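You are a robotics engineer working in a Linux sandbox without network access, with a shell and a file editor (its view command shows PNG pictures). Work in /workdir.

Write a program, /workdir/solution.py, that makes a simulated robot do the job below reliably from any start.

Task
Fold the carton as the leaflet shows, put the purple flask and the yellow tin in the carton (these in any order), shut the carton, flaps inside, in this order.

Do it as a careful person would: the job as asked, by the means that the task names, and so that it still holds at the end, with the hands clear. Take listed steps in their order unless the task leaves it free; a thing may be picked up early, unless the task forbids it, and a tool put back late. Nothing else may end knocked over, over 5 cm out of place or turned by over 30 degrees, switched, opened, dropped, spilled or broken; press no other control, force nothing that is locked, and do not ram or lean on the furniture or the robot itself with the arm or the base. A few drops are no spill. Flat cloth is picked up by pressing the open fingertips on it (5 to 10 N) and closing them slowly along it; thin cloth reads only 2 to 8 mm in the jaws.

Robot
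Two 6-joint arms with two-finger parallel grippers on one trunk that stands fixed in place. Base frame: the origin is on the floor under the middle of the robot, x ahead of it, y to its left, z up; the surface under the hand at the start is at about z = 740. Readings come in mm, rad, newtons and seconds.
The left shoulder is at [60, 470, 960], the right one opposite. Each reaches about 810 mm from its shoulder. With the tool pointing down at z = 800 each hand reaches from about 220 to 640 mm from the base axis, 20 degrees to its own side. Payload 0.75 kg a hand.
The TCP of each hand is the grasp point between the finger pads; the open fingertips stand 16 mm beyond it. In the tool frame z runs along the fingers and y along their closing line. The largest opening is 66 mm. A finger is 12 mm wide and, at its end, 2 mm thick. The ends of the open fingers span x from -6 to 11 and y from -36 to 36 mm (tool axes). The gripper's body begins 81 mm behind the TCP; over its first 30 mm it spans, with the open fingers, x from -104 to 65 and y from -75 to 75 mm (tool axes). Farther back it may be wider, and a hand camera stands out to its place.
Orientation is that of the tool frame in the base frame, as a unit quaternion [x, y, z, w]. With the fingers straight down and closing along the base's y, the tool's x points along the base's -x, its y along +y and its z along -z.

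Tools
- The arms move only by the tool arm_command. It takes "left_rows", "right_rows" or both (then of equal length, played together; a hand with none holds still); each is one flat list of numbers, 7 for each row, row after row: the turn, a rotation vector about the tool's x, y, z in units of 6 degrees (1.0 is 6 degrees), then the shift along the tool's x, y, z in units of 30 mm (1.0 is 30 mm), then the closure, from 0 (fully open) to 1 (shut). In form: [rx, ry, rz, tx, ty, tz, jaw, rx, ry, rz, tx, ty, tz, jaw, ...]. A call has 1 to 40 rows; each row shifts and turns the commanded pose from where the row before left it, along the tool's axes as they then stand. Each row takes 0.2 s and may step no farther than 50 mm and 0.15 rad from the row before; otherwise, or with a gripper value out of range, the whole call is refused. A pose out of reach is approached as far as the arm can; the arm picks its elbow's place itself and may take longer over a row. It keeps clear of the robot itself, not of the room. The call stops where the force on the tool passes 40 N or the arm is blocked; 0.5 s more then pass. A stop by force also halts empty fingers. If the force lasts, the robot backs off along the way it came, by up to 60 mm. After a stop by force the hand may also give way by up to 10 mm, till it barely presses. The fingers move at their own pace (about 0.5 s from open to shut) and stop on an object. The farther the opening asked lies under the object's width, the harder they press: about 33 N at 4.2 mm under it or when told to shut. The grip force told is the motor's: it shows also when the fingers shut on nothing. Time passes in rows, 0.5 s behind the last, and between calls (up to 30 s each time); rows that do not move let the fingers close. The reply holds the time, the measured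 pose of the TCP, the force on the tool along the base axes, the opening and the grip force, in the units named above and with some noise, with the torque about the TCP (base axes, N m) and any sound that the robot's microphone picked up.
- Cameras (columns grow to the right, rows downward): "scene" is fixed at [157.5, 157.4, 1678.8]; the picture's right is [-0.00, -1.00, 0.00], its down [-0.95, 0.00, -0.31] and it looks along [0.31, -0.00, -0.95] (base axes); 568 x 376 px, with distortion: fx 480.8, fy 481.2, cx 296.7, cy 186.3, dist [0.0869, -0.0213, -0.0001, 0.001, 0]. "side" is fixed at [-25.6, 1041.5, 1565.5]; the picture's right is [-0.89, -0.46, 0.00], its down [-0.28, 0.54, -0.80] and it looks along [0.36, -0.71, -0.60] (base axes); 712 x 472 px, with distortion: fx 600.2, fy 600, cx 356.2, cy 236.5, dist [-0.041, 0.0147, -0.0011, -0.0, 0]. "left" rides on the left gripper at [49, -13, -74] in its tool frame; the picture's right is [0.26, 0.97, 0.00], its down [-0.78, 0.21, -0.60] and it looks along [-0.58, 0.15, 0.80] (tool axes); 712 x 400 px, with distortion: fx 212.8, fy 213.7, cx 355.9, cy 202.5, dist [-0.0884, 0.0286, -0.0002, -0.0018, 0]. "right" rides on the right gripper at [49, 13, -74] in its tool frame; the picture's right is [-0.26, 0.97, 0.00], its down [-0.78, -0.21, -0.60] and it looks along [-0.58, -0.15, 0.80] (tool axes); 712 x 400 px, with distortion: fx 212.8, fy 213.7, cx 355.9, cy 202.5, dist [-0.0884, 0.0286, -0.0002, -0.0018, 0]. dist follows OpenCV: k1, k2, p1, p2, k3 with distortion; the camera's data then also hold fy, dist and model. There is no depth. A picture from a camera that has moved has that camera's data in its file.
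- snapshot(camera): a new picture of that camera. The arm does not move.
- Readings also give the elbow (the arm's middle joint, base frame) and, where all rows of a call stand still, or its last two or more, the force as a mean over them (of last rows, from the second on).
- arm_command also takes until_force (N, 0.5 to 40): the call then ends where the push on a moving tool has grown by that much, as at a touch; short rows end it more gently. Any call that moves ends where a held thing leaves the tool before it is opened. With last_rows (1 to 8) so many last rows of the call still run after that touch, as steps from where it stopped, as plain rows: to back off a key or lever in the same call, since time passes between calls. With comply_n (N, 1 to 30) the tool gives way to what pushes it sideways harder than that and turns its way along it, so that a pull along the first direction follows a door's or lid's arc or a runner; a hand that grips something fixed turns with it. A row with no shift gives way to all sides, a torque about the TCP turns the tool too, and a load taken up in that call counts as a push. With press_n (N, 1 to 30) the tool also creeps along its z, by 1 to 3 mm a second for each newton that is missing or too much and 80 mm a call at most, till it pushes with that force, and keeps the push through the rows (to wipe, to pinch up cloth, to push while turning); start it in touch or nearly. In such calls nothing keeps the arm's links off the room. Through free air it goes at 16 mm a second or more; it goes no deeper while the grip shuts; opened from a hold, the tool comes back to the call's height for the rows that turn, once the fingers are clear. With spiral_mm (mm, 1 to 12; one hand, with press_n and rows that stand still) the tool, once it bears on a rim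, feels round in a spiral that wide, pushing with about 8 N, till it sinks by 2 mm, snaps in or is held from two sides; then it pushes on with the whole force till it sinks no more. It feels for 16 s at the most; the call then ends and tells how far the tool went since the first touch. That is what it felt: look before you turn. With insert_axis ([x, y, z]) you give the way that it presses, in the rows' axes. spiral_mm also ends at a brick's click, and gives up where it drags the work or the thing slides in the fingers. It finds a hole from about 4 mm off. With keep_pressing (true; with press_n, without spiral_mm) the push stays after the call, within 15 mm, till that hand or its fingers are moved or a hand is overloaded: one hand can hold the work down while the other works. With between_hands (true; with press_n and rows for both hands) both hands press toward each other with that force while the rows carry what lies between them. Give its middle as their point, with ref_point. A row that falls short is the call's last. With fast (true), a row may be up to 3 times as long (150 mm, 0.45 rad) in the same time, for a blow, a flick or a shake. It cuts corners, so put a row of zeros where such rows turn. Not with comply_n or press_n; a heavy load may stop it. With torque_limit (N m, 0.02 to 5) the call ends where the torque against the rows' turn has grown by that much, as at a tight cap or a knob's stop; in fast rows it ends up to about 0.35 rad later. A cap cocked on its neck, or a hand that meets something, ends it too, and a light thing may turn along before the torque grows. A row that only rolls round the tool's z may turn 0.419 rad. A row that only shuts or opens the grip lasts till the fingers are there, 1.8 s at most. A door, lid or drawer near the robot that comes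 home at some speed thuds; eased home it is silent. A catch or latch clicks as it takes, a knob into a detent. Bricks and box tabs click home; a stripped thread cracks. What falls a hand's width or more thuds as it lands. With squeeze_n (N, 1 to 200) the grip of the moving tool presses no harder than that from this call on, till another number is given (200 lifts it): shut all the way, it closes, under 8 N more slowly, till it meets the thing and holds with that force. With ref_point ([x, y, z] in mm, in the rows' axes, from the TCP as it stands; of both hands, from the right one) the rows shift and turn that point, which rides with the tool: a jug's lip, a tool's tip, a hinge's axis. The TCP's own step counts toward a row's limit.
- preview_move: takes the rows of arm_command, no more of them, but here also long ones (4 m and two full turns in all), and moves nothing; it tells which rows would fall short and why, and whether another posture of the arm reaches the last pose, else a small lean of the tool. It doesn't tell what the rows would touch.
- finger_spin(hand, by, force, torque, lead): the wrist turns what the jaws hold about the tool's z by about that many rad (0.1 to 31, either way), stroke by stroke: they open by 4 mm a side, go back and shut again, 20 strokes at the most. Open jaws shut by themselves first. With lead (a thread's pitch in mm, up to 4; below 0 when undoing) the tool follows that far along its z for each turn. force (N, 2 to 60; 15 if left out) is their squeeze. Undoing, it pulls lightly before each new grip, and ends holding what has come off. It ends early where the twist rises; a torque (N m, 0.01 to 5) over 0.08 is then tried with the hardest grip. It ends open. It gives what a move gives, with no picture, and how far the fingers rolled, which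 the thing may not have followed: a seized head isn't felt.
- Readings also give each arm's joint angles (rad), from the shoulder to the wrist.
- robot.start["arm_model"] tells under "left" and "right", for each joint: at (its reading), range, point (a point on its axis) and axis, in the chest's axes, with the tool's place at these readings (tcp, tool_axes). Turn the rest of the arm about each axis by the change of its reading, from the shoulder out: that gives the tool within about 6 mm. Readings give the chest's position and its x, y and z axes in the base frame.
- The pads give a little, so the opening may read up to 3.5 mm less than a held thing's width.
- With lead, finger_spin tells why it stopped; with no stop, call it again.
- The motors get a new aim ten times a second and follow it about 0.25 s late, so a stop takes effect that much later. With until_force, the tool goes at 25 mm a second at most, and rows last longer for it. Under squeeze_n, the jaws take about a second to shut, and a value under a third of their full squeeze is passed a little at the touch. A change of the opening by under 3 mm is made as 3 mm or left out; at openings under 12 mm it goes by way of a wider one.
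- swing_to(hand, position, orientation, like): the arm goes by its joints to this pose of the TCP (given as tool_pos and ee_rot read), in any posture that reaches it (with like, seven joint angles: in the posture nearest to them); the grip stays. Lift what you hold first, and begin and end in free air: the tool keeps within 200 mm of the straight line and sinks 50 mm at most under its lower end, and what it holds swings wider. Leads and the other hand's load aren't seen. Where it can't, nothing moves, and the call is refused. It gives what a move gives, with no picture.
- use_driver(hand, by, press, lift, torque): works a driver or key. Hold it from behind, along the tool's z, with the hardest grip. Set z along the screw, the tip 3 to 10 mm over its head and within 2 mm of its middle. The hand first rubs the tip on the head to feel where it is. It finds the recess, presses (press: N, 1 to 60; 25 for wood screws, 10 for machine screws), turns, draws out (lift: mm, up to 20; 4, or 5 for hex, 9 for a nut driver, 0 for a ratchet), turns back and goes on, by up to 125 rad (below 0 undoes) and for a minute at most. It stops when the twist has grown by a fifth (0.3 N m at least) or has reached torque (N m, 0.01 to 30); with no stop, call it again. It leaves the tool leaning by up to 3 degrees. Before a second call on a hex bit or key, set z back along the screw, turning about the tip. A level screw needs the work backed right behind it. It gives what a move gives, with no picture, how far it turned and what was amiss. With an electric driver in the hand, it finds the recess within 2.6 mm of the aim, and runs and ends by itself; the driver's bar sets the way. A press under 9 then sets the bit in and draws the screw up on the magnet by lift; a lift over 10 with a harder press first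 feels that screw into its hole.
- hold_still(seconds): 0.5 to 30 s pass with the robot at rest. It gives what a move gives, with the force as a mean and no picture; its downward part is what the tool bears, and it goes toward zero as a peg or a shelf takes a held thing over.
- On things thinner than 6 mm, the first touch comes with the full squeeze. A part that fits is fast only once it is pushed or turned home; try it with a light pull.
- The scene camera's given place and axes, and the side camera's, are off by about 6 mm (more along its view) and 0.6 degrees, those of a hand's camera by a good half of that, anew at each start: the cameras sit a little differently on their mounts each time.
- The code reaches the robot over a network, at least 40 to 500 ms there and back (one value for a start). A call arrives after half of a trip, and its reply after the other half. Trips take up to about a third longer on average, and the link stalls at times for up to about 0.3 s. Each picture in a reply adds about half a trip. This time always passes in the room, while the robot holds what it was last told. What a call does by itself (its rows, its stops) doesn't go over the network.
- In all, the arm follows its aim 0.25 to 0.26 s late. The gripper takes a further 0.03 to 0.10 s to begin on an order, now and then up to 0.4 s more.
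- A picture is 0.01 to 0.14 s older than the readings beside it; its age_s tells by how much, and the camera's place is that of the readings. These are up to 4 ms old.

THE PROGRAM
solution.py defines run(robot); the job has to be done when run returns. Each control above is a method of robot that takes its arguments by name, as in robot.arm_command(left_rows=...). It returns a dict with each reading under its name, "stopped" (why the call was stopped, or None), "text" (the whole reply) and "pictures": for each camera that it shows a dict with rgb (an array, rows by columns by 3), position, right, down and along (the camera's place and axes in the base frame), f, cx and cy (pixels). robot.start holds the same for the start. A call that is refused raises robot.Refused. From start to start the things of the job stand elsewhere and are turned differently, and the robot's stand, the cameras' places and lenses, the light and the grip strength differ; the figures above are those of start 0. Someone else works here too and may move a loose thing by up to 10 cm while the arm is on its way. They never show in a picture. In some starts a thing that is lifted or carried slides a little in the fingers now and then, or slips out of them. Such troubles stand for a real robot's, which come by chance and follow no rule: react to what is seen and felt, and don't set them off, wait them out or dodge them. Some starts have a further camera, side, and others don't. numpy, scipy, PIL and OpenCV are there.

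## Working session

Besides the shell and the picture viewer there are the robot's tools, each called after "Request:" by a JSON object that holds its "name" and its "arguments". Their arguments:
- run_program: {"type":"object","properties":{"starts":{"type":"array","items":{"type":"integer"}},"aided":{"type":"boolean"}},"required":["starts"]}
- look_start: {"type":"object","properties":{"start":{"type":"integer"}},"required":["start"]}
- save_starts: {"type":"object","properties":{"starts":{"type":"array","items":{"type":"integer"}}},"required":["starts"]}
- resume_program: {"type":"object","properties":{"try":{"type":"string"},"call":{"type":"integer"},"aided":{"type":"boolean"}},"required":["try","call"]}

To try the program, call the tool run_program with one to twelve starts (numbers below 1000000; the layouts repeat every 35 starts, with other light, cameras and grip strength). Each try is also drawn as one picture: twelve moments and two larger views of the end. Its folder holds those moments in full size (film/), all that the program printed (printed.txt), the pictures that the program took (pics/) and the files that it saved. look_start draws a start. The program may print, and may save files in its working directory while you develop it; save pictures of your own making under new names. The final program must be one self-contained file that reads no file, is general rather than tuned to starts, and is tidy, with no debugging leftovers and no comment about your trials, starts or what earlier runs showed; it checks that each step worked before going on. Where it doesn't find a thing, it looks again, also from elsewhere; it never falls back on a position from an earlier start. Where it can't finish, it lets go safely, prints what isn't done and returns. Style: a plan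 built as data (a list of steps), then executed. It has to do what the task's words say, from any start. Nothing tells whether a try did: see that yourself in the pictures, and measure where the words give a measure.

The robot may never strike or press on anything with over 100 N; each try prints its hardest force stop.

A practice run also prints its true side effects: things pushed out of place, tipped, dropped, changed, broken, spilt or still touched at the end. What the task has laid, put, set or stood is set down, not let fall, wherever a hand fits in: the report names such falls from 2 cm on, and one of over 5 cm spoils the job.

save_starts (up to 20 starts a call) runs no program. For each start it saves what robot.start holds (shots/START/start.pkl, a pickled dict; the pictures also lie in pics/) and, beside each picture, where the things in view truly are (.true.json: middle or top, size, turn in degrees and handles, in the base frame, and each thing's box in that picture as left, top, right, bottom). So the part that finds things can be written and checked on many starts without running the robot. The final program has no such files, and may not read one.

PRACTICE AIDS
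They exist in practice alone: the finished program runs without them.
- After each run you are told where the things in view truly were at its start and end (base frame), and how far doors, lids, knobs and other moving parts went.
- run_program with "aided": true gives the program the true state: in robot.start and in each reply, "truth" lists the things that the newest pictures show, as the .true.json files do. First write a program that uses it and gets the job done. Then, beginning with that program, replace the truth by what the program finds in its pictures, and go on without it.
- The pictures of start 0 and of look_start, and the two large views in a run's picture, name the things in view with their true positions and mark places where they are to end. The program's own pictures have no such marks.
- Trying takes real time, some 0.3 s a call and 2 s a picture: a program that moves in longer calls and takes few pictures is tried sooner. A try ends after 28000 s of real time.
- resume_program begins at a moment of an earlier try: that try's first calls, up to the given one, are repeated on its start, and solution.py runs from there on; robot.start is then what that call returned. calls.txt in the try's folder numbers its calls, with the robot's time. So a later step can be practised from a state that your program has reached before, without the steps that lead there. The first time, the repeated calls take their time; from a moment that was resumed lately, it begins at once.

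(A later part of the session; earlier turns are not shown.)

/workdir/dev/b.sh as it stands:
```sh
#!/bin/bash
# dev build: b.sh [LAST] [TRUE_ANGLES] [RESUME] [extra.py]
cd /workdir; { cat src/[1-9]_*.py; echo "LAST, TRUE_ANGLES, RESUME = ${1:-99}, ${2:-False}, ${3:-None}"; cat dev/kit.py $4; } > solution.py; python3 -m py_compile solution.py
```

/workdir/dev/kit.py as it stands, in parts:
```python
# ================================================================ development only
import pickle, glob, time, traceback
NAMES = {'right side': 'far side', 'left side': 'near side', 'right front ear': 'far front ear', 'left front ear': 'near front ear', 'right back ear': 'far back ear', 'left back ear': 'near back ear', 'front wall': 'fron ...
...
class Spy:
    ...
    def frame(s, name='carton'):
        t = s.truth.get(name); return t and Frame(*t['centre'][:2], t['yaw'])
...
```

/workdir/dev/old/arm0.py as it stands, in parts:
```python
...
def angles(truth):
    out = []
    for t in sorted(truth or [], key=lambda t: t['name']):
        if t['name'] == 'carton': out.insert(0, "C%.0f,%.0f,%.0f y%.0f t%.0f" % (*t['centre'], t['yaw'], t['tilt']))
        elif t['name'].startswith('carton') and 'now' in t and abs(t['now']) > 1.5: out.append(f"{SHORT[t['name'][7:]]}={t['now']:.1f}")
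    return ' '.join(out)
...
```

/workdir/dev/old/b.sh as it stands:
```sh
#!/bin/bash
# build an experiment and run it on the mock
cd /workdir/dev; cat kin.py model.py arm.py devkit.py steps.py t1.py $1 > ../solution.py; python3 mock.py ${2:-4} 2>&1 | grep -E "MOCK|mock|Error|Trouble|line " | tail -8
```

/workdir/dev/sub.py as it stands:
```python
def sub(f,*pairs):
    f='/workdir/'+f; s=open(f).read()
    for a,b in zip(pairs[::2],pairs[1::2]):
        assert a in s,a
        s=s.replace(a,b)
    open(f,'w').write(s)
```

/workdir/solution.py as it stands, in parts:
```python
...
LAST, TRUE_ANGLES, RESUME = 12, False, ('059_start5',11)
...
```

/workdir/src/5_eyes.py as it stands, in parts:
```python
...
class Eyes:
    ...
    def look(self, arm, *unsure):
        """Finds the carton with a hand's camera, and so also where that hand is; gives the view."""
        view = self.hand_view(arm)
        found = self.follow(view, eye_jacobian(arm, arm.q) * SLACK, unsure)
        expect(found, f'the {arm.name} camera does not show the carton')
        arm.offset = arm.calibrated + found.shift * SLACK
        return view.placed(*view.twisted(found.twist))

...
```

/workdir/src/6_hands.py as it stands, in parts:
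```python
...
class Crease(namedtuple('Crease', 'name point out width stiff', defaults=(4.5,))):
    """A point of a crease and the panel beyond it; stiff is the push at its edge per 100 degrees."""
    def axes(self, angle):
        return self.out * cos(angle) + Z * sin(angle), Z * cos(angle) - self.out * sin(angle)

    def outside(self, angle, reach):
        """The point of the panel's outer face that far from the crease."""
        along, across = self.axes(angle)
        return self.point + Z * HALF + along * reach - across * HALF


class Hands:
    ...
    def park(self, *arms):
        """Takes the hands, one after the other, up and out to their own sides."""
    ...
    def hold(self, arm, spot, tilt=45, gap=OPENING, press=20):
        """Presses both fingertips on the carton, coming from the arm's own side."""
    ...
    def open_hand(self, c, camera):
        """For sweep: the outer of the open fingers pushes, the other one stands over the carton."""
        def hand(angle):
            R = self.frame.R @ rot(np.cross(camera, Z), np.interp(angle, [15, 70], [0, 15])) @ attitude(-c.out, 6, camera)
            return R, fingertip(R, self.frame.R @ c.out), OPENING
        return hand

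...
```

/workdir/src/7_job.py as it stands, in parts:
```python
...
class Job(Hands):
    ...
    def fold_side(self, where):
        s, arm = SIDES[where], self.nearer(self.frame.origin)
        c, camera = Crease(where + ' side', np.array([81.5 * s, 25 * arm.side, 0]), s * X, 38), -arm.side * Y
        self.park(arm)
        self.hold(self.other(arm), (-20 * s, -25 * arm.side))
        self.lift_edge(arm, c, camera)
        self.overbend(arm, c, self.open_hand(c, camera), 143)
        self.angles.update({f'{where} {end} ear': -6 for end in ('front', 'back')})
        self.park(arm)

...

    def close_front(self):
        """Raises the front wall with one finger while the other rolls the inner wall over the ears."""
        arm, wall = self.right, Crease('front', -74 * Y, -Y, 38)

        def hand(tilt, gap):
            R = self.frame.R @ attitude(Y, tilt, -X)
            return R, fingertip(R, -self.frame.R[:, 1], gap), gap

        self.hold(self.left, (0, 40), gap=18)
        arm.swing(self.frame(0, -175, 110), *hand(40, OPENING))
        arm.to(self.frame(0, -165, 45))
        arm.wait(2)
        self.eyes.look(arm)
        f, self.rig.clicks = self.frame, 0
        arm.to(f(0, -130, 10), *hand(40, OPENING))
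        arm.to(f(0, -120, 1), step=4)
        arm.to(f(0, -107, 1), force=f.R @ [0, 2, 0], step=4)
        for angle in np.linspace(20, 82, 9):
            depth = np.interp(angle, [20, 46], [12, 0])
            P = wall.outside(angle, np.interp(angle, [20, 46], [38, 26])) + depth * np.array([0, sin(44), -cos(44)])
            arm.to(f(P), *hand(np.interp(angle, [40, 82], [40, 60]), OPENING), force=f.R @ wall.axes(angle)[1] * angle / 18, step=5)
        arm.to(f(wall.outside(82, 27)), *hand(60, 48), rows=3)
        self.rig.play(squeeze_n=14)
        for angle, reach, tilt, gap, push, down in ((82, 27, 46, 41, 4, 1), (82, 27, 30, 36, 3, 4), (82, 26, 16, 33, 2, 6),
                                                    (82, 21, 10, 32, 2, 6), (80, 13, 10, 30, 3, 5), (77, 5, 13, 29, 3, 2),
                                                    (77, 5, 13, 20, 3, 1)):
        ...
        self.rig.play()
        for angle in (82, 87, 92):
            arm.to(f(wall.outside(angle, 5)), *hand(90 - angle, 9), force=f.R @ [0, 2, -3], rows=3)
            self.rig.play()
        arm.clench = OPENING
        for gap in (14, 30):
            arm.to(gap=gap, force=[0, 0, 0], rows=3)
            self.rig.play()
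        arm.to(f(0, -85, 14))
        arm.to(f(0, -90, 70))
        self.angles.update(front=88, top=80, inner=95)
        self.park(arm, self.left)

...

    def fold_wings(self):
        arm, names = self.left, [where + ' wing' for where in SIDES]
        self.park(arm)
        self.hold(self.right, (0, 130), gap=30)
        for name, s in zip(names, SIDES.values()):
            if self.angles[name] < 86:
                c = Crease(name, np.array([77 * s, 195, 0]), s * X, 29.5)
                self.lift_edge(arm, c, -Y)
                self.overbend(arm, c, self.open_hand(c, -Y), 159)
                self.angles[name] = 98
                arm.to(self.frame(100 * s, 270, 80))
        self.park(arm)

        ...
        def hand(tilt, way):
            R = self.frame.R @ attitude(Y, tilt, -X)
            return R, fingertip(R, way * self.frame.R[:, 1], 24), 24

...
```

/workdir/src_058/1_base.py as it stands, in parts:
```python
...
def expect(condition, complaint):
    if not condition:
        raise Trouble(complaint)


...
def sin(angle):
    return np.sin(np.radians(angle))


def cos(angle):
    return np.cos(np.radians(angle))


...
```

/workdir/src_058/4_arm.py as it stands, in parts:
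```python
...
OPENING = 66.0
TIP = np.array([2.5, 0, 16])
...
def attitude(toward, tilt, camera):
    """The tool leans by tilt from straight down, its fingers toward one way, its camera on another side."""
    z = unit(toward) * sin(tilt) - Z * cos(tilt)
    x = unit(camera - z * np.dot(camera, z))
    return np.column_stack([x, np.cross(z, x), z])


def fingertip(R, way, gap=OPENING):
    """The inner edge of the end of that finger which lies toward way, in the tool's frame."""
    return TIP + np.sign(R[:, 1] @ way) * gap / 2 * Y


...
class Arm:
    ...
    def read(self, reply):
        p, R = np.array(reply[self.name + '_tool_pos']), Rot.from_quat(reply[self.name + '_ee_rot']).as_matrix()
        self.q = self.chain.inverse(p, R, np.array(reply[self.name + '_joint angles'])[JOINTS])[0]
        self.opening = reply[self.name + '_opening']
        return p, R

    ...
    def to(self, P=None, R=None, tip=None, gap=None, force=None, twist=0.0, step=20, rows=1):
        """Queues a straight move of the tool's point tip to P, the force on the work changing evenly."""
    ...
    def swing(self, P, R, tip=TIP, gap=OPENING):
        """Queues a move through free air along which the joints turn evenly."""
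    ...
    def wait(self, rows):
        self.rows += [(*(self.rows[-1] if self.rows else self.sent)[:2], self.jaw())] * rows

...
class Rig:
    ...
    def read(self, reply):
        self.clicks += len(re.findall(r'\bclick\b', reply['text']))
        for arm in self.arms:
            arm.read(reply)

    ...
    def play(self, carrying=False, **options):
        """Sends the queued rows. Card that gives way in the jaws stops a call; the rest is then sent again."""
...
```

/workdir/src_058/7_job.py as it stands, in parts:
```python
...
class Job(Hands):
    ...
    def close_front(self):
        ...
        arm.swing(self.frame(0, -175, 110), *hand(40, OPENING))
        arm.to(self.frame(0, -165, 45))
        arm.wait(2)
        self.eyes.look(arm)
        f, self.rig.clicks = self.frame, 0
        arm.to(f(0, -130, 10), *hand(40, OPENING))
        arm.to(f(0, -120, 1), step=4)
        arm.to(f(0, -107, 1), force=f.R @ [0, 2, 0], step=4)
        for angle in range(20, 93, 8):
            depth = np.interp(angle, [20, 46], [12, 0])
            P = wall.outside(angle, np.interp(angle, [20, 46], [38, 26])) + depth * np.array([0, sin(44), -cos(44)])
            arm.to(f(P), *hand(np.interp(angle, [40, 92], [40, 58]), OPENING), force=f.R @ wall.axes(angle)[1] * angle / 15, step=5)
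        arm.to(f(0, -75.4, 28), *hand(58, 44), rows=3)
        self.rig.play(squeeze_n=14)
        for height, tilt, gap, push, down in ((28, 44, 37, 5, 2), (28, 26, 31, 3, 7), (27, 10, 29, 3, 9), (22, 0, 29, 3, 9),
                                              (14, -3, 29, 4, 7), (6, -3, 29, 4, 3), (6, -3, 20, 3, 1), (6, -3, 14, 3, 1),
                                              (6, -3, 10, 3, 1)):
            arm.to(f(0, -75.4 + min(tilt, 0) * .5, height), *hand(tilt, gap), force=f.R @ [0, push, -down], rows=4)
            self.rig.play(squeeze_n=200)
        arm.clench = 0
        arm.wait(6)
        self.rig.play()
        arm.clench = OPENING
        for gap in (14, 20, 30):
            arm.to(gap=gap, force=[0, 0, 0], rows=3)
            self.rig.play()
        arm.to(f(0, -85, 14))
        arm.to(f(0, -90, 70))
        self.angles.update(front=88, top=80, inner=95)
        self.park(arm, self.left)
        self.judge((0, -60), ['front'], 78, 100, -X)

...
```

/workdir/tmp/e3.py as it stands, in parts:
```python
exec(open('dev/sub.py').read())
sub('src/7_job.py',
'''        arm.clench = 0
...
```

```bash
cd /workdir; cat dev/sub.py; cat tmp/snap.py; dev/S 061_start5 11 13 | head -40; dev/S 062_start5 11 13 | head -40
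```

```text
def sub(f,*pairs):
    f='/workdir/'+f; s=open(f).read()
    for a,b in zip(pairs[::2],pairs[1::2]):
        assert a in s,a
        s=s.replace(a,b)
    open(f,'w').write(s)
@wrap(Rig, 'play')
def _(old, rig, **k):
    moving = [a for a in rig.arms if a.rows]; old(rig, **k)
    if 'squeeze_n' in k and k['squeeze_n'] == 200 and moving and moving[-1].gap > 25 and moving[-1].wrench.any(): JOB.eyes.hand_view(moving[-1])
165 0s STEP 11 raise the front wall and roll it over the ears
166 566s   l(-3 38 50) e(-3 -2 0) F(1 2 2) o17.7/18  carton=296,-5,742,0,0 pflask=543,77,753,-21,0 ytin=536,-194,753,82,0 ffear=88 top=64 nbear=90 fbear=90 nside=79 fside
167 566s   look left (302.3 -11.0 -0.6) err(6.3 -6.0 -0.6) 40/1 tw(-0.1 0.2 -0.4)
168 573s   l(-2 40 3) e(-2 0 0) F(-0 2 -17) o17.7/18 r(-2 -166 45) e(-2 -1 0) F(1 1 0) o66.0/66   
169 573s   look right (302.0 -9.5 -0.5) err(6.0 -4.5 -0.5) 179/1 tw(0.2 0.2 0.4)
170 580s   r(-3 -74 28) e(-3 2 0) F(-1 -1 3) o48.7/44  carton=296,-3,741,0,0 ffear=99 top=58 front=90 nfear=100 
171 582s   r(-5 -73 27) e(-5 2 -1) F(0 -0 3) o37.4/37  ffear=103 inner=2 top=61 nfear=103 
172 583s   r(-4 -73 31) e(-4 2 3) F(2 0 -8) o31.5/31  inner=28 top=57 nside=81 front=92 
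173 585s   r(-4 -72 35) e(-4 3 8) F(3 5 -16) o27.5/29  inner=47 top=54 fside=82 PEAK31
174 587s   r(-3 -74 22) e(-3 1 -0) F(1 1 -6) o28.2/29  ffear=91 inner=58 top=81 nside=88 fside=88 front=88 nfear=91 
175 588s   r(-4 -74 13) e(-4 3 -1) F(0 -0 -1) o28.5/29  inner=54 top=94 nside=89 fside=89 
176 590s   r(-3 -73 8) e(-3 3 2) F(2 3 -5) o29.1/29  front=90 
177 592s   r(-3 -74 7) e(-3 3 1) F(0 -1 1) o22.1/20  ffear=89 inner=68 top=91 front=88 nfear=89 
178 594s   r(-3 -73 8) e(-3 4 2) F(-0 -5 3) o8.5/0  inner=110 top=71 nside=88 fside=88 front=90 
179 595s   r(-3 -73 7) e(-3 4 1) F(-1 -5 1) o8.5/0   
180 597s   r(-3 -73 7) e(-3 4 1) F(-0 -5 0) o8.5/0   
181 598s   r(-3 -73 7) e(-3 4 1) F(-0 -5 0) o8.5/0   
182 600s   r(-3 -73 7) e(-3 4 1) F(0 -4 -1) o8.5/0   
183 602s   r(-3 -73 7) e(-3 4 1) F(0 -4 -1) o8.5/0   
184 603s    ! arm_command heard: click, click
184 603s   r(-3 -76 6) e(-3 1 0) F(2 0 -1) o13.5/14  inner=98 top=80 
185 605s   r(-3 -76 7) e(-3 0 1) F(1 -0 -0) o20.7/20   
186 606s   r(-3 -77 7) e(-3 0 1) F(1 -1 1) o30.4/30   
188 622s   r(-2 -59 137) e(-2 1 2) F(1 0 -1) o66.0/66   
189 622s   look right (300.9 -8.7 -0.7) err(4.9 -5.7 -0.7) 62/0 tw(0.3 -0.0 0.2)
189 622s   measure front 88.5 true 89
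190 627s STEP 12 lock the tabs
191 631s   r(-3 -66 101) e(-3 3 1) F(1 -2 1) o60.0/60   
192 631s   look right (300.3 -6.7 -0.8) err(4.3 -3.7 -0.8) 191/13 tw(-0.0 -0.0 0.3)
193 635s   r(-4 -69 42) e(-4 0 0) F(1 -1 -3) o60.0/60   
194 637s   r(-4 -69 42) e(-4 -0 0) F(1 -1 -8) o60.0/60   
195 642s   >> ok to 13
196 642s   >> END carton=296,-3,742,0,0 pflask=543,77,753,-21,0 ytin=536,-194,753,82,0 ffear=90 inner=98 top=81 nbear=90 fbear=90 nside=88 fside=88 front=89 nfear=90
165 0s STEP 11 raise the front wall and roll it over the ears
166 566s   l(-2 37 51) e(-2 -3 1) F(-1 6 4) o17.7/18  carton=296,-5,742,0,0 pflask=543,77,753,-21,0 ytin=536,-194,753,82,0 ffear=88 top=64 nbear=90 fbear=90 nside=79 fsid
167 566s   look left (302.0 -10.8 -0.6) err(6.0 -5.8 -0.6) 39/2 tw(-0.1 0.2 -0.5)
168 573s   l(-2 40 3) e(-2 -0 0) F(1 -0 -19) o17.7/18 r(-2 -165 45) e(-2 -0 0) F(1 -0 2) o66.0/66   
169 573s   look right (301.5 -9.2 -0.6) err(6.5 -5.2 -0.6) 179/3 tw(0.1 0.2 0.3)
170 580s   r(-2 -77 30) e(-2 2 2) F(-1 -1 4) o47.8/48  carton=296,-3,741,0,0 ffear=90 top=63 front=83 
171 582s   r(-4 -77 27) e(-4 2 -1) F(-1 -2 5) o40.5/41  ffear=92 inner=2 top=68 nfear=93 
172 583s   r(-4 -77 29) e(-4 2 1) F(2 0 -4) o37.6/36  ffear=102 inner=6 top=73 nside=82 fside=82 front=88 nfear=103 
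173 585s   r(-4 -75 29) e(-4 4 2) F(1 -1 -6) o32.5/33  ffear=104 inner=8 top=90 nside=90 fside=90 nfear=106 
174 587s   r(-3 -74 29) e(-3 5 7) F(3 3 -14) o31.7/32  ffear=107 inner=11 nside=92 fside=92 front=90 nfear=108 
175 588s   r(-3 -73 27) e(-3 4 14) F(5 8 -21) o32.1/30  inner=18 top=87 
176 590s   r(-2 -72 23) e(-2 4 17) F(7 12 -26) o31.2/29  ffear=105 inner=32 top=82 nfear=105 PEAK32
177 593s    ! arm_command stopped in row 4 (right hand): the held thing left the tool; the commanded pose is now the measured one
180 595s   r(-0 -72 21) e(-0 5 16) F(6 11 -22) o19.3/20  ffear=92 inner=42 top=99 nfear=92 
181 597s   r(0 -71 21) e(0 5 16) F(6 8 -21) o15.2/0  carton=297,-1,741,1,0 ffear=90 inner=55 nfear=90 
182 599s   r(0 -71 21) e(0 5 15) F(4 6 -21) o15.4/0   PEAK32
183 600s   r(0 -71 22) e(0 4 15) F(3 4 -19) o15.9/0   PEAK30
184 601s   r(1 -71 22) e(1 4 15) F(3 3 -17) o16.7/0   PEAK31
185 604s   r(1 -71 22) e(1 4 15) F(4 5 -19) o17.2/14   PEAK32
186 606s   r(1 -73 9) e(1 3 3) F(-0 -1 -2) o30.0/30  inner=49 top=97 front=88 
188 622s   r(0 -60 136) e(0 0 1) F(-1 -1 0) o65.7/66  ffear=88 inner=31 top=65 nside=82 fside=83 front=52 nfear=88 
189 622s   look right (302.0 -8.5 -0.6) err(5.0 -6.5 -0.6) 60/0 tw(-0.1 0.1 0.0)
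189 622s   measure front 54.0 true 52
189 622s   >> Trouble with "raise the front wall and roll it over the ears": the front rests at 54 degrees
192 627s   r(0 -59 136) e(0 0 0) F(-0 -1 0) o65.7/66   
194 630s   look scene (302.5 -7.5 -0.6) err(5.5 -5.5 -0.6) 266/0 tw(0.0 0.0 0.0)
194 630s   spot scene carton (302.5 -7.5 -0.6) err(5.5 -5.5 -0.6)
195 636s   r(0 -58 136) e(0 2 1) F(-0 -1 -0) o65.7/66   
196 636s   look right (302.3 -7.5 -0.7) err(5.3 -5.5 -0.7) 57/7 tw(0.0 0.2 0.3)
196 636s   measure front 54.0 true 52
198 646s   l(-0 39 50) e(-0 -1 -0) F(-0 1 1) o17.6/18   
199 646s   look left (302.6 -8.2 -0.6) err(5.6 -6.2 -0.6) 37/0 tw(-0.0 0.2 -0.2)
200 653s   l(-0 40 3) e(-0 -0 1) F(-1 1 -19) o17.6/18 r(-0 -165 45) e(-0 0 0) F(-0 -0 2) o65.7/66  carton=297,-3,741,0,0 
201 653s   look right (305.2 -8.1 0.2) err(8.2 -5.1 0.2) 57/8 tw(-0.2 0.4 0.7)
202 660s   r(-0 -76 30) e(-0 3 2) F(-1 1 0) o48.0/48  top=62 front=84 nfear=90 
203 661s   r(-3 -78 26) e(-3 2 -1) F(-0 -0 3) o41.7/41  front=81 
204 663s   r(-2 -78 27) e(-2 1 -1) F(-0 -1 -1) o36.1/36  top=66 
205 664s   r(-2 -76 27) e(-2 3 0) F(0 -1 -4) o33.2/33  ffear=90 inner=46 nside=85 front=85 nfear=95 
206 666s   r(-2 -77 21) e(-2 1 -1) F(1 1 -5) o33.1/32  top=83 nside=88 fside=88 nfear=89 
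207 668s   r(-2 -75 13) e(-2 3 -1) F(0 -0 -2) o29.9/30  inner=51 top=89 nside=89 fside=89 
```

```bash
cd /workdir; python3 - <<'E'
exec(open('dev/sub.py').read())
s=open('src/7_job.py').read()
a=s.index("        for angle in np.linspace(20, 82, 9):"); b=s.index("        arm.to(f(0, -85, 14))")
new='''        for angle in range(20, 93, 8):
            depth = np.interp(angle, [20, 46], [12, 0])
            P = wall.outside(angle, np.interp(angle, [20, 46], [38, 26])) + depth * np.array([0, sin(44), -cos(44)])
            arm.to(f(P), *hand(np.interp(angle, [40, 92], [40, 58]), OPENING), force=f.R @ wall.axes(angle)[1] * angle / 15, step=5)
        arm.to(f(0, -75.4, 28), *hand(58, 44), rows=3)
        self.rig.play(squeeze_n=14)
        for height, tilt, gap, push, down in ((28, 44, 37, 5, 2), (28, 26, 31, 3, 7), (27, 10, 29, 3, 9), (22, 0, 29, 3, 9),
                                              (14, -3, 29, 4, 7), (6, -3, 29, 4, 3), (8, -3, 20, 3, 0)):
            arm.to(f(0, -75.4 + min(tilt, 0) * .5, height), *hand(tilt, gap), force=f.R @ [0, push, -down], rows=4)
            self.rig.play(squeeze_n=200)
        arm.to(f(0, -65.7, 9), *hand(-6, 14, 1), force=[0, 0, 0], rows=4)
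        self.rig.play()
        for pull in (2, 4, 6, 8, 4, 0):
            arm.to(f(0, -65.7, 7), force=f.R @ [0, -pull, -2], rows=2)
            arm.wait(2)
            self.rig.play()
        for gap in (20, 30):
            arm.to(f(0, -78.5, 7), *hand(-6, gap), force=[0, 0, 0], rows=3)
            self.rig.play()
'''
s=s[:a]+new+s[b:]
s=s.replace('''        def hand(tilt, gap):
            R = self.frame.R @ attitude(Y, tilt, -X)
            return R, fingertip(R, -self.frame.R[:, 1], gap), gap
''','''        def hand(tilt, gap, way=-1):
            R = self.frame.R @ attitude(Y, tilt, -X)
            return R, fingertip(R, way * self.frame.R[:, 1], gap), gap
''')
open('src/7_job.py','w').write(s)
sub('dev/kit.py', "import pickle, glob, time, traceback", "import pickle, glob, time, traceback, os\nif RESUME and '_' not in RESUME[0]: RESUME = (RESUME[0] + '_' + os.getcwd().split('_')[-1], RESUME[1])")
E
cat > tmp/tab.py <<'E'
_changes = Spy.changes
def changes(s):
    c = _changes(s)
    if STEP in (11, 12) and 'top' in s.truth:
        a = np.cumsum([s.truth[k]['now'] for k in ('front', 'top', 'inner')])
        if a[2] > 240: c += ' [%.1f %.1f %.1f] tab %.2f %.2f' % (*[s.truth[k]['now'] for k in ('front', 'top', 'inner')], -74 - (np.array([38, 7, 38.5]) * cos(a)).sum(), 1.4 + (np.array([38, 7, 38.5]) * sin(a)).sum())
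    return c
Spy.changes = changes
E
dev/b.sh 12 False "('059',11)" tmp/tab.py; grep -h "STEP 11 " runs/059_start{2,5,6,9}/log.txt
```

```text
160 579s STEP 11 raise the front wall and roll it over the ears
165 560s STEP 11 raise the front wall and roll it over the ears
170 554s STEP 11 raise the front wall and roll it over the ears
182 586s STEP 11 raise the front wall and roll it over the ears
```

Request:
{"name": "resume_program", "arguments": {"try": "059_start5", "call": 165, "aided": true}}

```text
start 5: the program ran to its end; ended at 708 s after 65 calls; force stops 0; side effects: none; picture: runs/063_start5/film.png
truly, at the start (base frame, mm): carton middle [318.0, -2.0, 741.0], turned -12.0 degrees; purple flask middle [543.0, 77.0, 753.0], turned -21.0 degrees; carton inside top [318.0, -1.0, 743.0], turned -12.0 degrees; yellow tin middle [474.0, -191.0, 753.0], turned 83.0 degrees; purple t-shirt middle [434.0, 659.0, 758.0], its own corners (two of the hem, then the upper outer ends) [[217.0, 773.0, 742.0], [267.0, 477.0, 742.0], [532.0, 414.0, 743.0], [549.0, 803.0, 748.0]], the middle of its top edge [601.0, 667.0, 747.0], 34% lying open; battery cell middle [400.0, -322.0, 752.0], turned -90.0 degrees; battery cell middle [510.0, -322.0, 752.0], turned -90.0 degrees; parts board middle [455.0, -350.0, 743.0], turned -90.0 degrees; orange roller middle [426.0, -390.0, 755.0], turned 0.0 degrees; orange roller middle [372.0, -390.0, 755.0], turned 180.0 degrees; large gear middle [275.0, -315.0, 752.0], turned 90.0 degrees; orange roller middle [484.0, -390.0, 755.0], turned 180.0 degrees; carton right front ear middle [396.0, -115.0, 741.0], turned to 0.0 degrees (shut 90.0, open 0.0); carton inner wall middle [289.0, -137.0, 741.0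], turned to 0.0 degrees (shut 90.0, open 0.0); orange roller middle [540.0, -390.0, 755.0], turned 180.0 degrees; carton wall top middle [294.0, -115.0, 741.0], turned to 0.0 degrees (shut 90.0, open 0.0)
truly, at the end (base frame, mm): carton middle [298.0, -4.0, 742.0], turned 0.0 degrees; purple flask middle [543.0, 77.0, 753.0], turned -21.0 degrees; carton inside top [298.0, -2.0, 743.0], turned 0.0 degrees; yellow tin middle [536.0, -194.0, 753.0], turned 82.0 degrees; brass pinion middle [275.0, -460.0, 750.0], turned 90.0 degrees; orange roller middle [372.0, -390.0, 755.0], turned 180.0 degrees; blue gear middle [275.0, -395.0, 750.0], turned 90.0 degrees; orange roller middle [426.0, -390.0, 755.0], turned 0.0 degrees; turntable base middle [439.0, -545.0, 764.0], turned -90.0 degrees; battery cell middle [400.0, -322.0, 752.0], turned -90.0 degrees; orange roller middle [484.0, -390.0, 755.0], turned 180.0 degrees; large gear middle [275.0, -315.0, 752.0], turned 90.0 degrees; speed knob middle [275.0, -625.0, 750.0], turned 90.0 degrees; parts board middle [455.0, -350.0, 743.0], turned -90.0 degrees; purple t-shirt middle [434.0, 659.0, 758.0], its own corners (two of the hem, then the upper outer ends) [[217.0, 773.0, 742.0], [267.0, 477.0, 742.0], [532.0, 414.0, 743.0], [549.0, 803.0, 748.0]], the middle of its top edge [601.0, 667.0, 747.0], 34% lying open; orange roller middle [540.0, -390.0, 755.0], turned 180.0 degrees
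truly, parts that move: carton right front ear turns from 90 (shut) to 0 (open) degrees: 0 at the start, 0 to 103.4 on the way, 89.3 at the end; carton inner wall turns from 90 (shut) to 0 (open) degrees: 0 at the start, 0 to 106.6 on the way, 94.2 at the end; carton wall top turns from 90 (shut) to 0 (open) degrees: 0 at the start, 0 to 93.8 on the way, 75.7 at the end; carton left back ear turns from 90 (shut) to 0 (open) degrees: 89.6 at the start, 89.5 to 89.6 on the way, 89.5 at the end; carton right back ear turns from 90 (shut) to 0 (open) degrees: 89.6 at the start, 89.6 to 89.6 on the way, 89.6 at the end; carton back wall turns from 90 (shut) to 0 (open) degrees: -0.1 at the start, -0.4 to 0.7 on the way, -0.3 at the end; carton left side turns from 90 (shut) to 0 (open) degrees: 78.9 at the start, 78.9 to 89.3 on the way, 87.5 at the end; carton right side turns from 90 (shut) to 0 (open) degrees: 79.6 at the start, 79.6 to 89.3 on the way, 87.5 at the end
Trouble with "lock the tabs": the tabs have not clicked home
Trouble with "lock the tabs": the tabs have not clicked home
Trouble with "lock the tabs": the tabs have not clicked home
Trouble with "lock the tabs": the tabs have not clicked home
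FAILED 12 lock the tabs
END carton=298,-4,742,0,0 pflask=543,77,753,-21,0 ytin=536,-194,753,82,0 ffear=89 inner=94 top=76 nbear=90 fbear=90 nside=88 fside=88 front=88 nfear=89 [88.4 75.7 94.2] tab -60.52 3.60
```

```bash
cd /workdir; W=200 dev/S 063_start5 11 13 | head -34
```

```text
165 0s STEP 11 raise the front wall and roll it over the ears
166 566s   l(-3 38 50) e(-3 -2 0) F(1 2 2) o17.7/18  carton=296,-5,742,0,0 pflask=543,77,753,-21,0 ytin=536,-194,753,82,0 ffear=88 top=64 nbear=90 fbear=90 nside=79 fside=80 nfear=89 
167 566s   look left (302.4 -11.1 -0.5) err(6.4 -6.1 -0.5) 40/1 tw(-0.1 0.2 -0.4)
168 573s   l(-3 40 3) e(-3 -0 0) F(1 1 -18) o17.7/18 r(-2 -166 46) e(-2 -1 1) F(2 2 -1) o66.0/66   
169 573s   look right (301.9 -9.7 -0.6) err(5.9 -4.7 -0.6) 185/2 tw(0.1 0.3 0.4)
170 580s   r(-3 -73 29) e(-3 2 1) F(0 2 -0) o44.0/44  ffear=101 top=58 front=91 nfear=102 
171 581s   r(-5 -73 27) e(-5 2 -1) F(0 -1 3) o37.4/37  carton=296,-3,741,0,0 inner=2 top=62 
172 583s   r(-4 -73 31) e(-4 3 3) F(2 1 -9) o31.3/31  ffear=103 inner=28 top=58 nside=81 nfear=104 
173 585s   r(-4 -72 35) e(-4 3 8) F(4 6 -18) o27.7/29  ffear=102 inner=45 top=54 fside=82 nfear=102 PEAK34
174 586s   r(-4 -75 19) e(-4 0 -3) F(0 -0 -3) o28.9/29  ffear=89 inner=56 top=85 nside=88 fside=88 front=87 nfear=89 
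175 588s   r(-4 -75 13) e(-4 2 -1) F(0 -0 -1) o28.9/29  top=93 
176 590s   r(-4 -74 8) e(-4 3 2) F(2 3 -4) o29.4/29  inner=53 
177 592s   r(-3 -74 6) e(-3 3 -2) F(-1 -3 7) o21.7/20  inner=70 top=90 [88.2 90.0 69.9] tab -53.84 3.88 
178 594s   r(-4 -59 8) e(-4 6 -1) F(-0 -6 5) o15.3/14  inner=98 top=73 front=89 [88.8 72.8 98.5] tab -61.53 3.67 
179 595s   r(-4 -60 6) e(-4 6 -1) F(-0 -8 4) o15.0/14   [88.9 72.4 99.5] tab -61.94 3.63 
180 597s   r(-4 -60 6) e(-4 6 -1) F(0 -10 4) o15.0/14   [88.9 72.1 100.0] tab -62.09 3.65 
181 598s   r(-5 -61 6) e(-5 5 -1) F(0 -11 4) o15.2/14  inner=102 top=71 [89.1 71.2 102.1] tab -62.91 3.59 
182 600s   r(-4 -62 6) e(-4 4 -1) F(0 -12 3) o15.4/14   [89.1 70.8 103.0] tab -63.26 3.60 
183 602s    ! arm_command stopped in row 4 (right hand): the held thing left the tool; the commanded pose is now the measured one
186 605s   r(-3 -63 9) e(-3 3 2) F(2 -4 -4) o13.4/14  inner=106 [89.5 70.3 106.5] tab -65.28 3.40 
187 606s   r(-1 -63 10) e(-1 3 3) F(1 -1 -5) o13.0/14   [89.4 70.4 106.3] tab -65.21 3.40 
188 608s   r(-0 -78 8) e(-0 1 1) F(1 1 -3) o20.0/20   [89.4 70.4 106.2] tab -65.14 3.41 
189 609s   r(1 -78 8) e(1 1 1) F(0 0 -2) o30.0/30   [89.4 70.4 106.2] tab -65.14 3.41 
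191 625s   r(0 -59 136) e(0 1 1) F(-1 -2 1) o66.0/66   [89.4 70.7 105.5] tab -64.86 3.39 
192 625s   look right (301.4 -9.5 -0.9) err(4.4 -5.5 -0.9) 61/0 tw(0.1 0.1 0.3)
192 625s   measure front 90.0 true 89
193 630s     [89.4 70.7 105.5] tab -64.86 3.39 
193 630s STEP 12 lock the tabs
194 634s   r(0 -67 100) e(0 2 0) F(0 -0 -1) o60.0/60   [89.4 70.7 105.5] tab -64.86 3.39 
195 634s   look right (300.8 -7.7 -1.1) err(3.8 -3.7 -1.1) 192/12 tw(-0.1 -0.1 0.0)
196 637s   r(-1 -69 43) e(-1 -0 1) F(0 0 -6) o60.0/60  inner=105 [89.3 71.3 104.7] tab -64.71 3.35 
197 639s   r(-1 -69 43) e(-1 -0 1) F(1 1 -11) o60.0/60   [89.2 71.6 104.2] tab -64.56 3.34 
198 641s   r(-1 -69 43) e(-1 -0 1) F(1 1 -16) o60.0/60   [89.1 71.8 103.7] tab -64.36 3.36 
198 641s   >> Trouble with "lock the tabs": the tabs have not clicked home
```

```bash
cd /workdir; python3 - <<'E'
s=open('src/7_job.py').read()
a=s.index("        arm.to(f(0, -65.7, 9), *hand(-6, 14, 1)"); b=s.index("        arm.to(f(0, -85, 14))")
new='''        for gap in (17, 14, 11, 8, 0, 8, 11, 14):
            arm.to(f(0, -65.7, 6), *hand(-9, max(gap, 12), 1), force=f.R @ [0, -2, -3], rows=2)
            arm.clench = gap
            arm.gap = max(arm.gap, gap)
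            arm.wait(4)
            self.rig.play()
        arm.clench = OPENING
        for gap in (20, 30):
            arm.to(f(0, -79.5, 7), *hand(-6, gap), force=[0, 0, 0], rows=3)
            self.rig.play()
'''
s=s[:a]+new+s[b:]
open('src/7_job.py','w').write(s)
E
dev/b.sh 11 False "('059',11)" tmp/tab.py
```

```text
(no output)
```

Request:
{"name": "resume_program", "arguments": {"try": "059_start5", "call": 165, "aided": true}}

```text
start 5: the program ran to its end; ended at 638 s after 33 calls; force stops 0; side effects: none; picture: runs/064_start5/film.png
truly, at the start (base frame, mm): carton middle [318.0, -2.0, 741.0], turned -12.0 degrees; purple flask middle [543.0, 77.0, 753.0], turned -21.0 degrees; carton inside top [318.0, -1.0, 743.0], turned -12.0 degrees; yellow tin middle [474.0, -191.0, 753.0], turned 83.0 degrees; purple t-shirt middle [434.0, 659.0, 758.0], its own corners (two of the hem, then the upper outer ends) [[217.0, 773.0, 742.0], [267.0, 477.0, 742.0], [532.0, 414.0, 743.0], [549.0, 803.0, 748.0]], the middle of its top edge [601.0, 667.0, 747.0], 34% lying open; battery cell middle [400.0, -322.0, 752.0], turned -90.0 degrees; battery cell middle [510.0, -322.0, 752.0], turned -90.0 degrees; parts board middle [455.0, -350.0, 743.0], turned -90.0 degrees; orange roller middle [426.0, -390.0, 755.0], turned 0.0 degrees; orange roller middle [372.0, -390.0, 755.0], turned 180.0 degrees; large gear middle [275.0, -315.0, 752.0], turned 90.0 degrees; orange roller middle [484.0, -390.0, 755.0], turned 180.0 degrees; carton right front ear middle [396.0, -115.0, 741.0], turned to 0.0 degrees (shut 90.0, open 0.0); carton inner wall middle [289.0, -137.0, 741.0], turned to 0.0 degrees (shut 90.0, open 0.0); orange roller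 middle [540.0, -390.0, 755.0], turned 180.0 degrees; carton wall top middle [294.0, -115.0, 741.0], turned to 0.0 degrees (shut 90.0, open 0.0)
truly, at the end (base frame, mm): carton middle [297.0, -4.0, 741.0], turned 0.0 degrees; purple flask middle [543.0, 77.0, 753.0], turned -21.0 degrees; carton inside top [297.0, -2.0, 743.0], turned 0.0 degrees; yellow tin middle [536.0, -194.0, 753.0], turned 82.0 degrees; brass pinion middle [275.0, -460.0, 750.0], turned 90.0 degrees; orange roller middle [372.0, -390.0, 755.0], turned 180.0 degrees; blue gear middle [275.0, -395.0, 750.0], turned 90.0 degrees; orange roller middle [426.0, -390.0, 755.0], turned 0.0 degrees; turntable base middle [439.0, -545.0, 764.0], turned -90.0 degrees; battery cell middle [400.0, -322.0, 752.0], turned -90.0 degrees; orange roller middle [484.0, -390.0, 755.0], turned 180.0 degrees; large gear middle [275.0, -315.0, 752.0], turned 90.0 degrees; speed knob middle [275.0, -625.0, 750.0], turned 90.0 degrees; parts board middle [455.0, -350.0, 743.0], turned -90.0 degrees; purple t-shirt middle [434.0, 659.0, 758.0], its own corners (two of the hem, then the upper outer ends) [[217.0, 773.0, 742.0], [267.0, 477.0, 742.0], [532.0, 414.0, 743.0], [549.0, 803.0, 748.0]], the middle of its top edge [601.0, 667.0, 747.0], 34% lying open; orange roller middle [540.0, -390.0, 755.0], turned 180.0 degrees
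truly, parts that move: carton right front ear turns from 90 (shut) to 0 (open) degrees: 0 at the start, 0 to 103.3 on the way, 89.5 at the end; carton inner wall turns from 90 (shut) to 0 (open) degrees: 0 at the start, 0 to 108 on the way, 96.5 at the end; carton wall top turns from 90 (shut) to 0 (open) degrees: 0 at the start, 0 to 96.6 on the way, 82.3 at the end; carton left back ear turns from 90 (shut) to 0 (open) degrees: 89.6 at the start, 89.5 to 89.6 on the way, 89.5 at the end; carton right back ear turns from 90 (shut) to 0 (open) degrees: 89.6 at the start, 89.6 to 89.6 on the way, 89.6 at the end; carton back wall turns from 90 (shut) to 0 (open) degrees: -0.1 at the start, -0.1 to 0.2 on the way, 0 at the end; carton left side turns from 90 (shut) to 0 (open) degrees: 78.9 at the start, 78.9 to 90 on the way, 88.2 at the end; carton right side turns from 90 (shut) to 0 (open) degrees: 79.6 at the start, 79.6 to 90 on the way, 88.2 at the end
ok to 12
END carton=297,-4,741,0,0 pflask=543,77,753,-21,0 ytin=536,-194,753,82,0 ffear=90 inner=96 top=82 nbear=90 fbear=90 nside=88 fside=88 front=89 nfear=90 [89.2 82.3 96.5] tab -66.26 1.95
```

```bash
cd /workdir; W=200 dev/S 064_start5 11 13 | sed -n 6,34p
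```

```text
170 580s   r(-3 -73 30) e(-3 2 2) F(-1 1 2) o43.8/44  ffear=101 top=58 front=91 nfear=102 
171 582s   r(-5 -74 27) e(-5 2 -1) F(-0 -1 1) o37.3/37  inner=2 top=62 
172 583s   r(-5 -74 30) e(-5 1 2) F(2 -0 -7) o32.4/31  ffear=103 inner=26 top=59 nside=81 fside=81 nfear=103 
173 585s   r(-4 -73 35) e(-4 2 8) F(4 5 -16) o28.5/29  carton=296,-3,741,0,0 inner=37 PEAK32
174 586s   r(-4 -75 19) e(-4 0 -3) F(-0 -1 -1) o29.8/29  ffear=89 inner=50 top=89 nside=88 fside=88 front=87 nfear=89 
175 588s   r(-5 -74 13) e(-5 3 -1) F(1 1 -2) o27.8/29  top=97 front=89 
176 590s   r(-3 -74 8) e(-3 3 2) F(1 2 -4) o30.0/29  top=95 
177 592s   r(-3 -73 7) e(-3 3 -1) F(-1 -3 7) o22.6/20  inner=65 [88.2 93.3 64.8] tab -52.72 3.95 
178 594s    ! arm_command stopped in row 4 (right hand): the held thing left the tool; the commanded pose is now the measured one
181 597s   r(-2 -63 7) e(-2 3 0) F(1 -2 -5) o17.2/17  inner=108 top=70 [89.7 69.9 108.0] tab -66.03 3.37 
182 599s   r(-2 -63 7) e(-2 3 1) F(1 -3 -4) o14.6/14   [89.7 69.9 108.0] tab -66.03 3.37 
183 601s    ! arm_command stopped in row 5 (right hand): the held thing left the tool; the commanded pose is now the measured one
186 604s   r(-2 -64 6) e(-2 1 0) F(1 -3 -4) o10.8/11  inner=104 top=76 [90.3 76.5 103.9] tab -67.46 2.50 
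187 606s   r(-2 -65 6) e(-2 1 -0) F(1 -3 -3) o10.1/8  front=91 [90.6 77.0 103.4] tab -67.44 2.41 
188 608s   r(-2 -65 6) e(-2 1 0) F(1 -3 -3) o9.7/0   [90.7 76.8 103.8] tab -67.58 2.42 
189 610s   r(-2 -64 6) e(-2 1 -0) F(1 -3 -4) o10.2/8   [90.6 77.6 102.9] tab -67.49 2.34 
190 612s    ! arm_command heard: click, click
190 612s   r(-0 -65 4) e(-0 1 -2) F(0 -3 -3) o12.2/11  inner=100 top=81 [89.5 81.1 99.5] tab -67.49 2.04 
191 614s   r(-1 -65 4) e(-1 1 -2) F(-1 -5 3) o14.0/14   [89.4 81.7 98.9] tab -67.48 1.98 
192 616s   r(0 -80 7) e(0 -1 0) F(0 1 -1) o20.2/20  inner=96 [89.2 82.3 96.5] tab -66.26 1.95 
193 617s   r(1 -79 8) e(1 1 1) F(1 1 -3) o30.0/30   [89.2 82.3 96.5] tab -66.26 1.95 
195 633s   r(0 -57 137) e(0 3 2) F(1 -0 -3) o66.0/66   [89.2 82.3 96.5] tab -66.26 1.95 
196 633s   look right (301.4 -9.0 -0.9) err(4.4 -5.0 -0.9) 67/0 tw(0.1 0.1 0.3)
196 633s   measure front 88.5 true 89
197 638s     [89.2 82.3 96.5] tab -66.26 1.95 
197 638s   >> ok to 12
197 638s     [89.2 82.3 96.5] tab -66.26 1.95 
198 638s   >> END carton=297,-4,741,0,0 pflask=543,77,753,-21,0 ytin=536,-194,753,82,0 ffear=90 inner=96 top=82 nbear=90 fbear=90 nside=88 fside=88 front=89 nfear=90 [89.2 82.3 96.5] tab -66.26 1.95
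```

```bash
cd /workdir; python3 - <<'E'
exec(open('dev/sub.py').read())
s=open('src/7_job.py').read()
a=s.index("    def close_front(self):"); b=s.index("    def fold_wings(self):")
new='''    def astride(self, tilt, gap, way=-1):
        """The right hand's pose for the front wall, with the outer finger or the inner one as its point."""
        R = self.frame.R @ attitude(Y, tilt, -X)
        return R, fingertip(R, way * self.frame.R[:, 1], gap), gap

    def close_front(self):
        """Raises the front wall with one finger while the other rolls the inner wall over the ears."""
        arm, wall, hand = self.right, Crease('front', -74 * Y, -Y, 38), self.astride
        self.hold(self.left, (0, 40), gap=18)
        arm.swing(self.frame(0, -175, 110), *hand(40, OPENING))
        arm.to(self.frame(0, -165, 45))
        arm.wait(2)
        self.eyes.look(arm)
        f, self.rig.clicks = self.frame, 0
        arm.to(f(0, -130, 10), *hand(40, OPENING))
        arm.to(f(0, -120, 1), step=4)
        arm.to(f(0, -107, 1), force=f.R @ [0, 2, 0], step=4)
        for angle in range(20, 93, 8):
            depth = np.interp(angle, [20, 46], [12, 0])
            P = wall.outside(angle, np.interp(angle, [20, 46], [38, 26])) + depth * np.array([0, sin(44), -cos(44)])
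            arm.to(f(P), *hand(np.interp(angle, [40, 92], [40, 58]), OPENING), force=f.R @ wall.axes(angle)[1] * angle / 15, step=5)
        arm.to(f(0, -75.4, 28), *hand(58, 44), rows=3)
        self.rig.play(squeeze_n=14)
        for height, tilt, gap, push, down in ((28, 44, 37, 5, 2), (28, 26, 31, 3, 7), (27, 10, 29, 3, 9), (22, 0, 29, 3, 9),
                                              (14, -3, 29, 4, 7), (12, -3, 25, 3, 3), (7, -3, 21, 3, 1)):
            arm.to(f(0, -75.4 + min(tilt, 0) * .5, height), *hand(tilt, gap), force=f.R @ [0, push, -down], rows=4)
            self.rig.play(squeeze_n=200)
        self.seat_tabs()

    def seat_tabs(self):
        """Squeezes the inner wall's foot outward with a fingertip till the tabs drop, and lets the wall go."""
        arm, f = self.right, self.frame
        for tilt in (-9, -13, -6):
            for gap in (17, 14, 11, 8, 11, 14):
                arm.clench = gap
                arm.to(f(0, -65.7, 6), *self.astride(tilt, max(gap, 12), 1), force=f.R @ [0, -2, -3], rows=2)
                arm.wait(4)
                self.rig.play()
            if self.rig.clicks >= 2:
                break
        arm.clench = OPENING
        for gap in (20, 30):
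            arm.to(f(0, -79.5, 7), *self.astride(-6, gap), force=[0, 0, 0], rows=3)
        arm.to(f(0, -85, 14))
        arm.to(f(0, -90, 70))
        self.angles.update(front=89, top=82, inner=96)
        self.park(arm, self.left)

    def lock_front(self):
        """Presses on the front wall's top till the tabs have clicked into their slots."""
        arm = self.right
        arm.swing(self.frame(0, -69, 100), self.frame.R @ attitude(Y, 10, -Y), TIP, 60)
        arm.wait(2)
        self.eyes.look(arm)
        arm.to(self.frame(0, -69, 48))
        arm.to(self.frame(0, -69, 42), step=3)
        for force in (5, 10, 15):
            if force < 15 or self.rig.clicks < 2:
                arm.to(force=-force * Z)
                arm.wait(3)
                self.rig.play()
        self.park(arm)
        expect(self.rig.clicks >= 2, 'the tabs have not clicked home')
        self.angles.update(front=89, top=85, inner=94)

'''
open('src/7_job.py','w').write(s[:a]+new+s[b:])
sub('src/7_job.py', "self.open_hand(c, camera), 143)", "self.open_hand(c, camera), 150)")
E
dev/b.sh 11 False "('059',4)" tmp/tab.py; grep -h "STEP 4 " runs/059_start{5,9}/log.txt
```

```text
66 161s STEP 4 fold up the far side
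65 151s STEP 4 fold up the far side
```

Request:
{"name": "resume_program", "arguments": {"try": "059_start5", "call": 66, "aided": true}}

```text
start 5: the program ran to its end; ended at 664 s after 136 calls; force stops 1, the hardest at 40 N; side effects: none; picture: runs/065_start5/film.png
truly, at the start (base frame, mm): carton middle [318.0, -2.0, 741.0], turned -12.0 degrees; purple flask middle [543.0, 77.0, 753.0], turned -21.0 degrees; carton inside top [318.0, -1.0, 743.0], turned -12.0 degrees; yellow tin middle [474.0, -191.0, 753.0], turned 83.0 degrees; purple t-shirt middle [434.0, 659.0, 758.0], its own corners (two of the hem, then the upper outer ends) [[217.0, 773.0, 742.0], [267.0, 477.0, 742.0], [532.0, 414.0, 743.0], [549.0, 803.0, 748.0]], the middle of its top edge [601.0, 667.0, 747.0], 34% lying open; battery cell middle [400.0, -322.0, 752.0], turned -90.0 degrees; battery cell middle [510.0, -322.0, 752.0], turned -90.0 degrees; parts board middle [455.0, -350.0, 743.0], turned -90.0 degrees; orange roller middle [426.0, -390.0, 755.0], turned 0.0 degrees; orange roller middle [372.0, -390.0, 755.0], turned 180.0 degrees; large gear middle [275.0, -315.0, 752.0], turned 90.0 degrees; orange roller middle [484.0, -390.0, 755.0], turned 180.0 degrees; carton right front ear middle [396.0, -115.0, 741.0], turned to 0.0 degrees (shut 90.0, open 0.0); carton inner wall middle [289.0, -137.0, 741.0], turned to 0.0 degrees (shut 90.0, open 0.0); orange roller middle [540.0, -390.0, 755.0], turned 180.0 degrees; carton wall top middle [294.0, -115.0, 741.0], turned to 0.0 degrees (shut 90.0, open 0.0)
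truly, at the end (base frame, mm): carton middle [295.0, -1.0, 741.0], turned 0.0 degrees; purple flask middle [543.0, 77.0, 753.0], turned -21.0 degrees; carton inside top [295.0, 0.0, 743.0], turned 0.0 degrees; yellow tin middle [536.0, -194.0, 753.0], turned 82.0 degrees; brass pinion middle [275.0, -460.0, 750.0], turned 90.0 degrees; orange roller middle [372.0, -390.0, 755.0], turned 180.0 degrees; blue gear middle [275.0, -395.0, 750.0], turned 90.0 degrees; orange roller middle [426.0, -390.0, 755.0], turned 0.0 degrees; turntable base middle [439.0, -545.0, 764.0], turned -90.0 degrees; battery cell middle [400.0, -322.0, 752.0], turned -90.0 degrees; orange roller middle [484.0, -390.0, 755.0], turned 180.0 degrees; large gear middle [275.0, -315.0, 752.0], turned 90.0 degrees; speed knob middle [275.0, -625.0, 750.0], turned 90.0 degrees; parts board middle [455.0, -350.0, 743.0], turned -90.0 degrees; purple t-shirt middle [434.0, 659.0, 758.0], its own corners (two of the hem, then the upper outer ends) [[217.0, 773.0, 742.0], [267.0, 477.0, 742.0], [532.0, 414.0, 743.0], [549.0, 803.0, 748.0]], the middle of its top edge [601.0, 667.0, 747.0], 34% lying open; orange roller middle [540.0, -390.0, 755.0], turned 180.0 degrees
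truly, parts that move: carton right front ear turns from 90 (shut) to 0 (open) degrees: 0 at the start, -21.6 to 156.6 on the way, 89.5 at the end; carton inner wall turns from 90 (shut) to 0 (open) degrees: 0 at the start, -0.6 to 99.4 on the way, 95.5 at the end; carton wall top turns from 90 (shut) to 0 (open) degrees: 0 at the start, -0.1 to 117.9 on the way, 83.3 at the end; carton back wall turns from 90 (shut) to 0 (open) degrees: -0 at the start, -0.5 to 0.3 on the way, 0.1 at the end; carton lid turns from 90 (shut) to 0 (open) degrees: 0 at the start, -0.2 to 0 on the way, -0.1 at the end; carton left back ear turns from 90 (shut) to 0 (open) degrees: 0 at the start, -26.5 to 153.3 on the way, 89.6 at the end; carton left lid wing turns from 90 (shut) to 0 (open) degrees: 0 at the start, 0 to 0.2 on the way, 0.2 at the end; carton right back ear turns from 90 (shut) to 0 (open) degrees: 0 at the start, -21.5 to 158.1 on the way, 92.1 at the end
Trouble with "fold up the far side": a move was cut short: stopped in row 2 (left hand): the force on the tool passed its limit at 40 N (the readings are from after the stop); the commanded pose is now the measured one
ok to 12
END carton=295,-1,741,0,0 pflask=543,77,753,-21,0 ytin=536,-194,753,82,0 ffear=90 inner=96 top=83 nbear=90 fbear=92 nside=88 fside=88 front=89 nfear=90 [89.2 83.3 95.5] tab -66.25 1.83
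```

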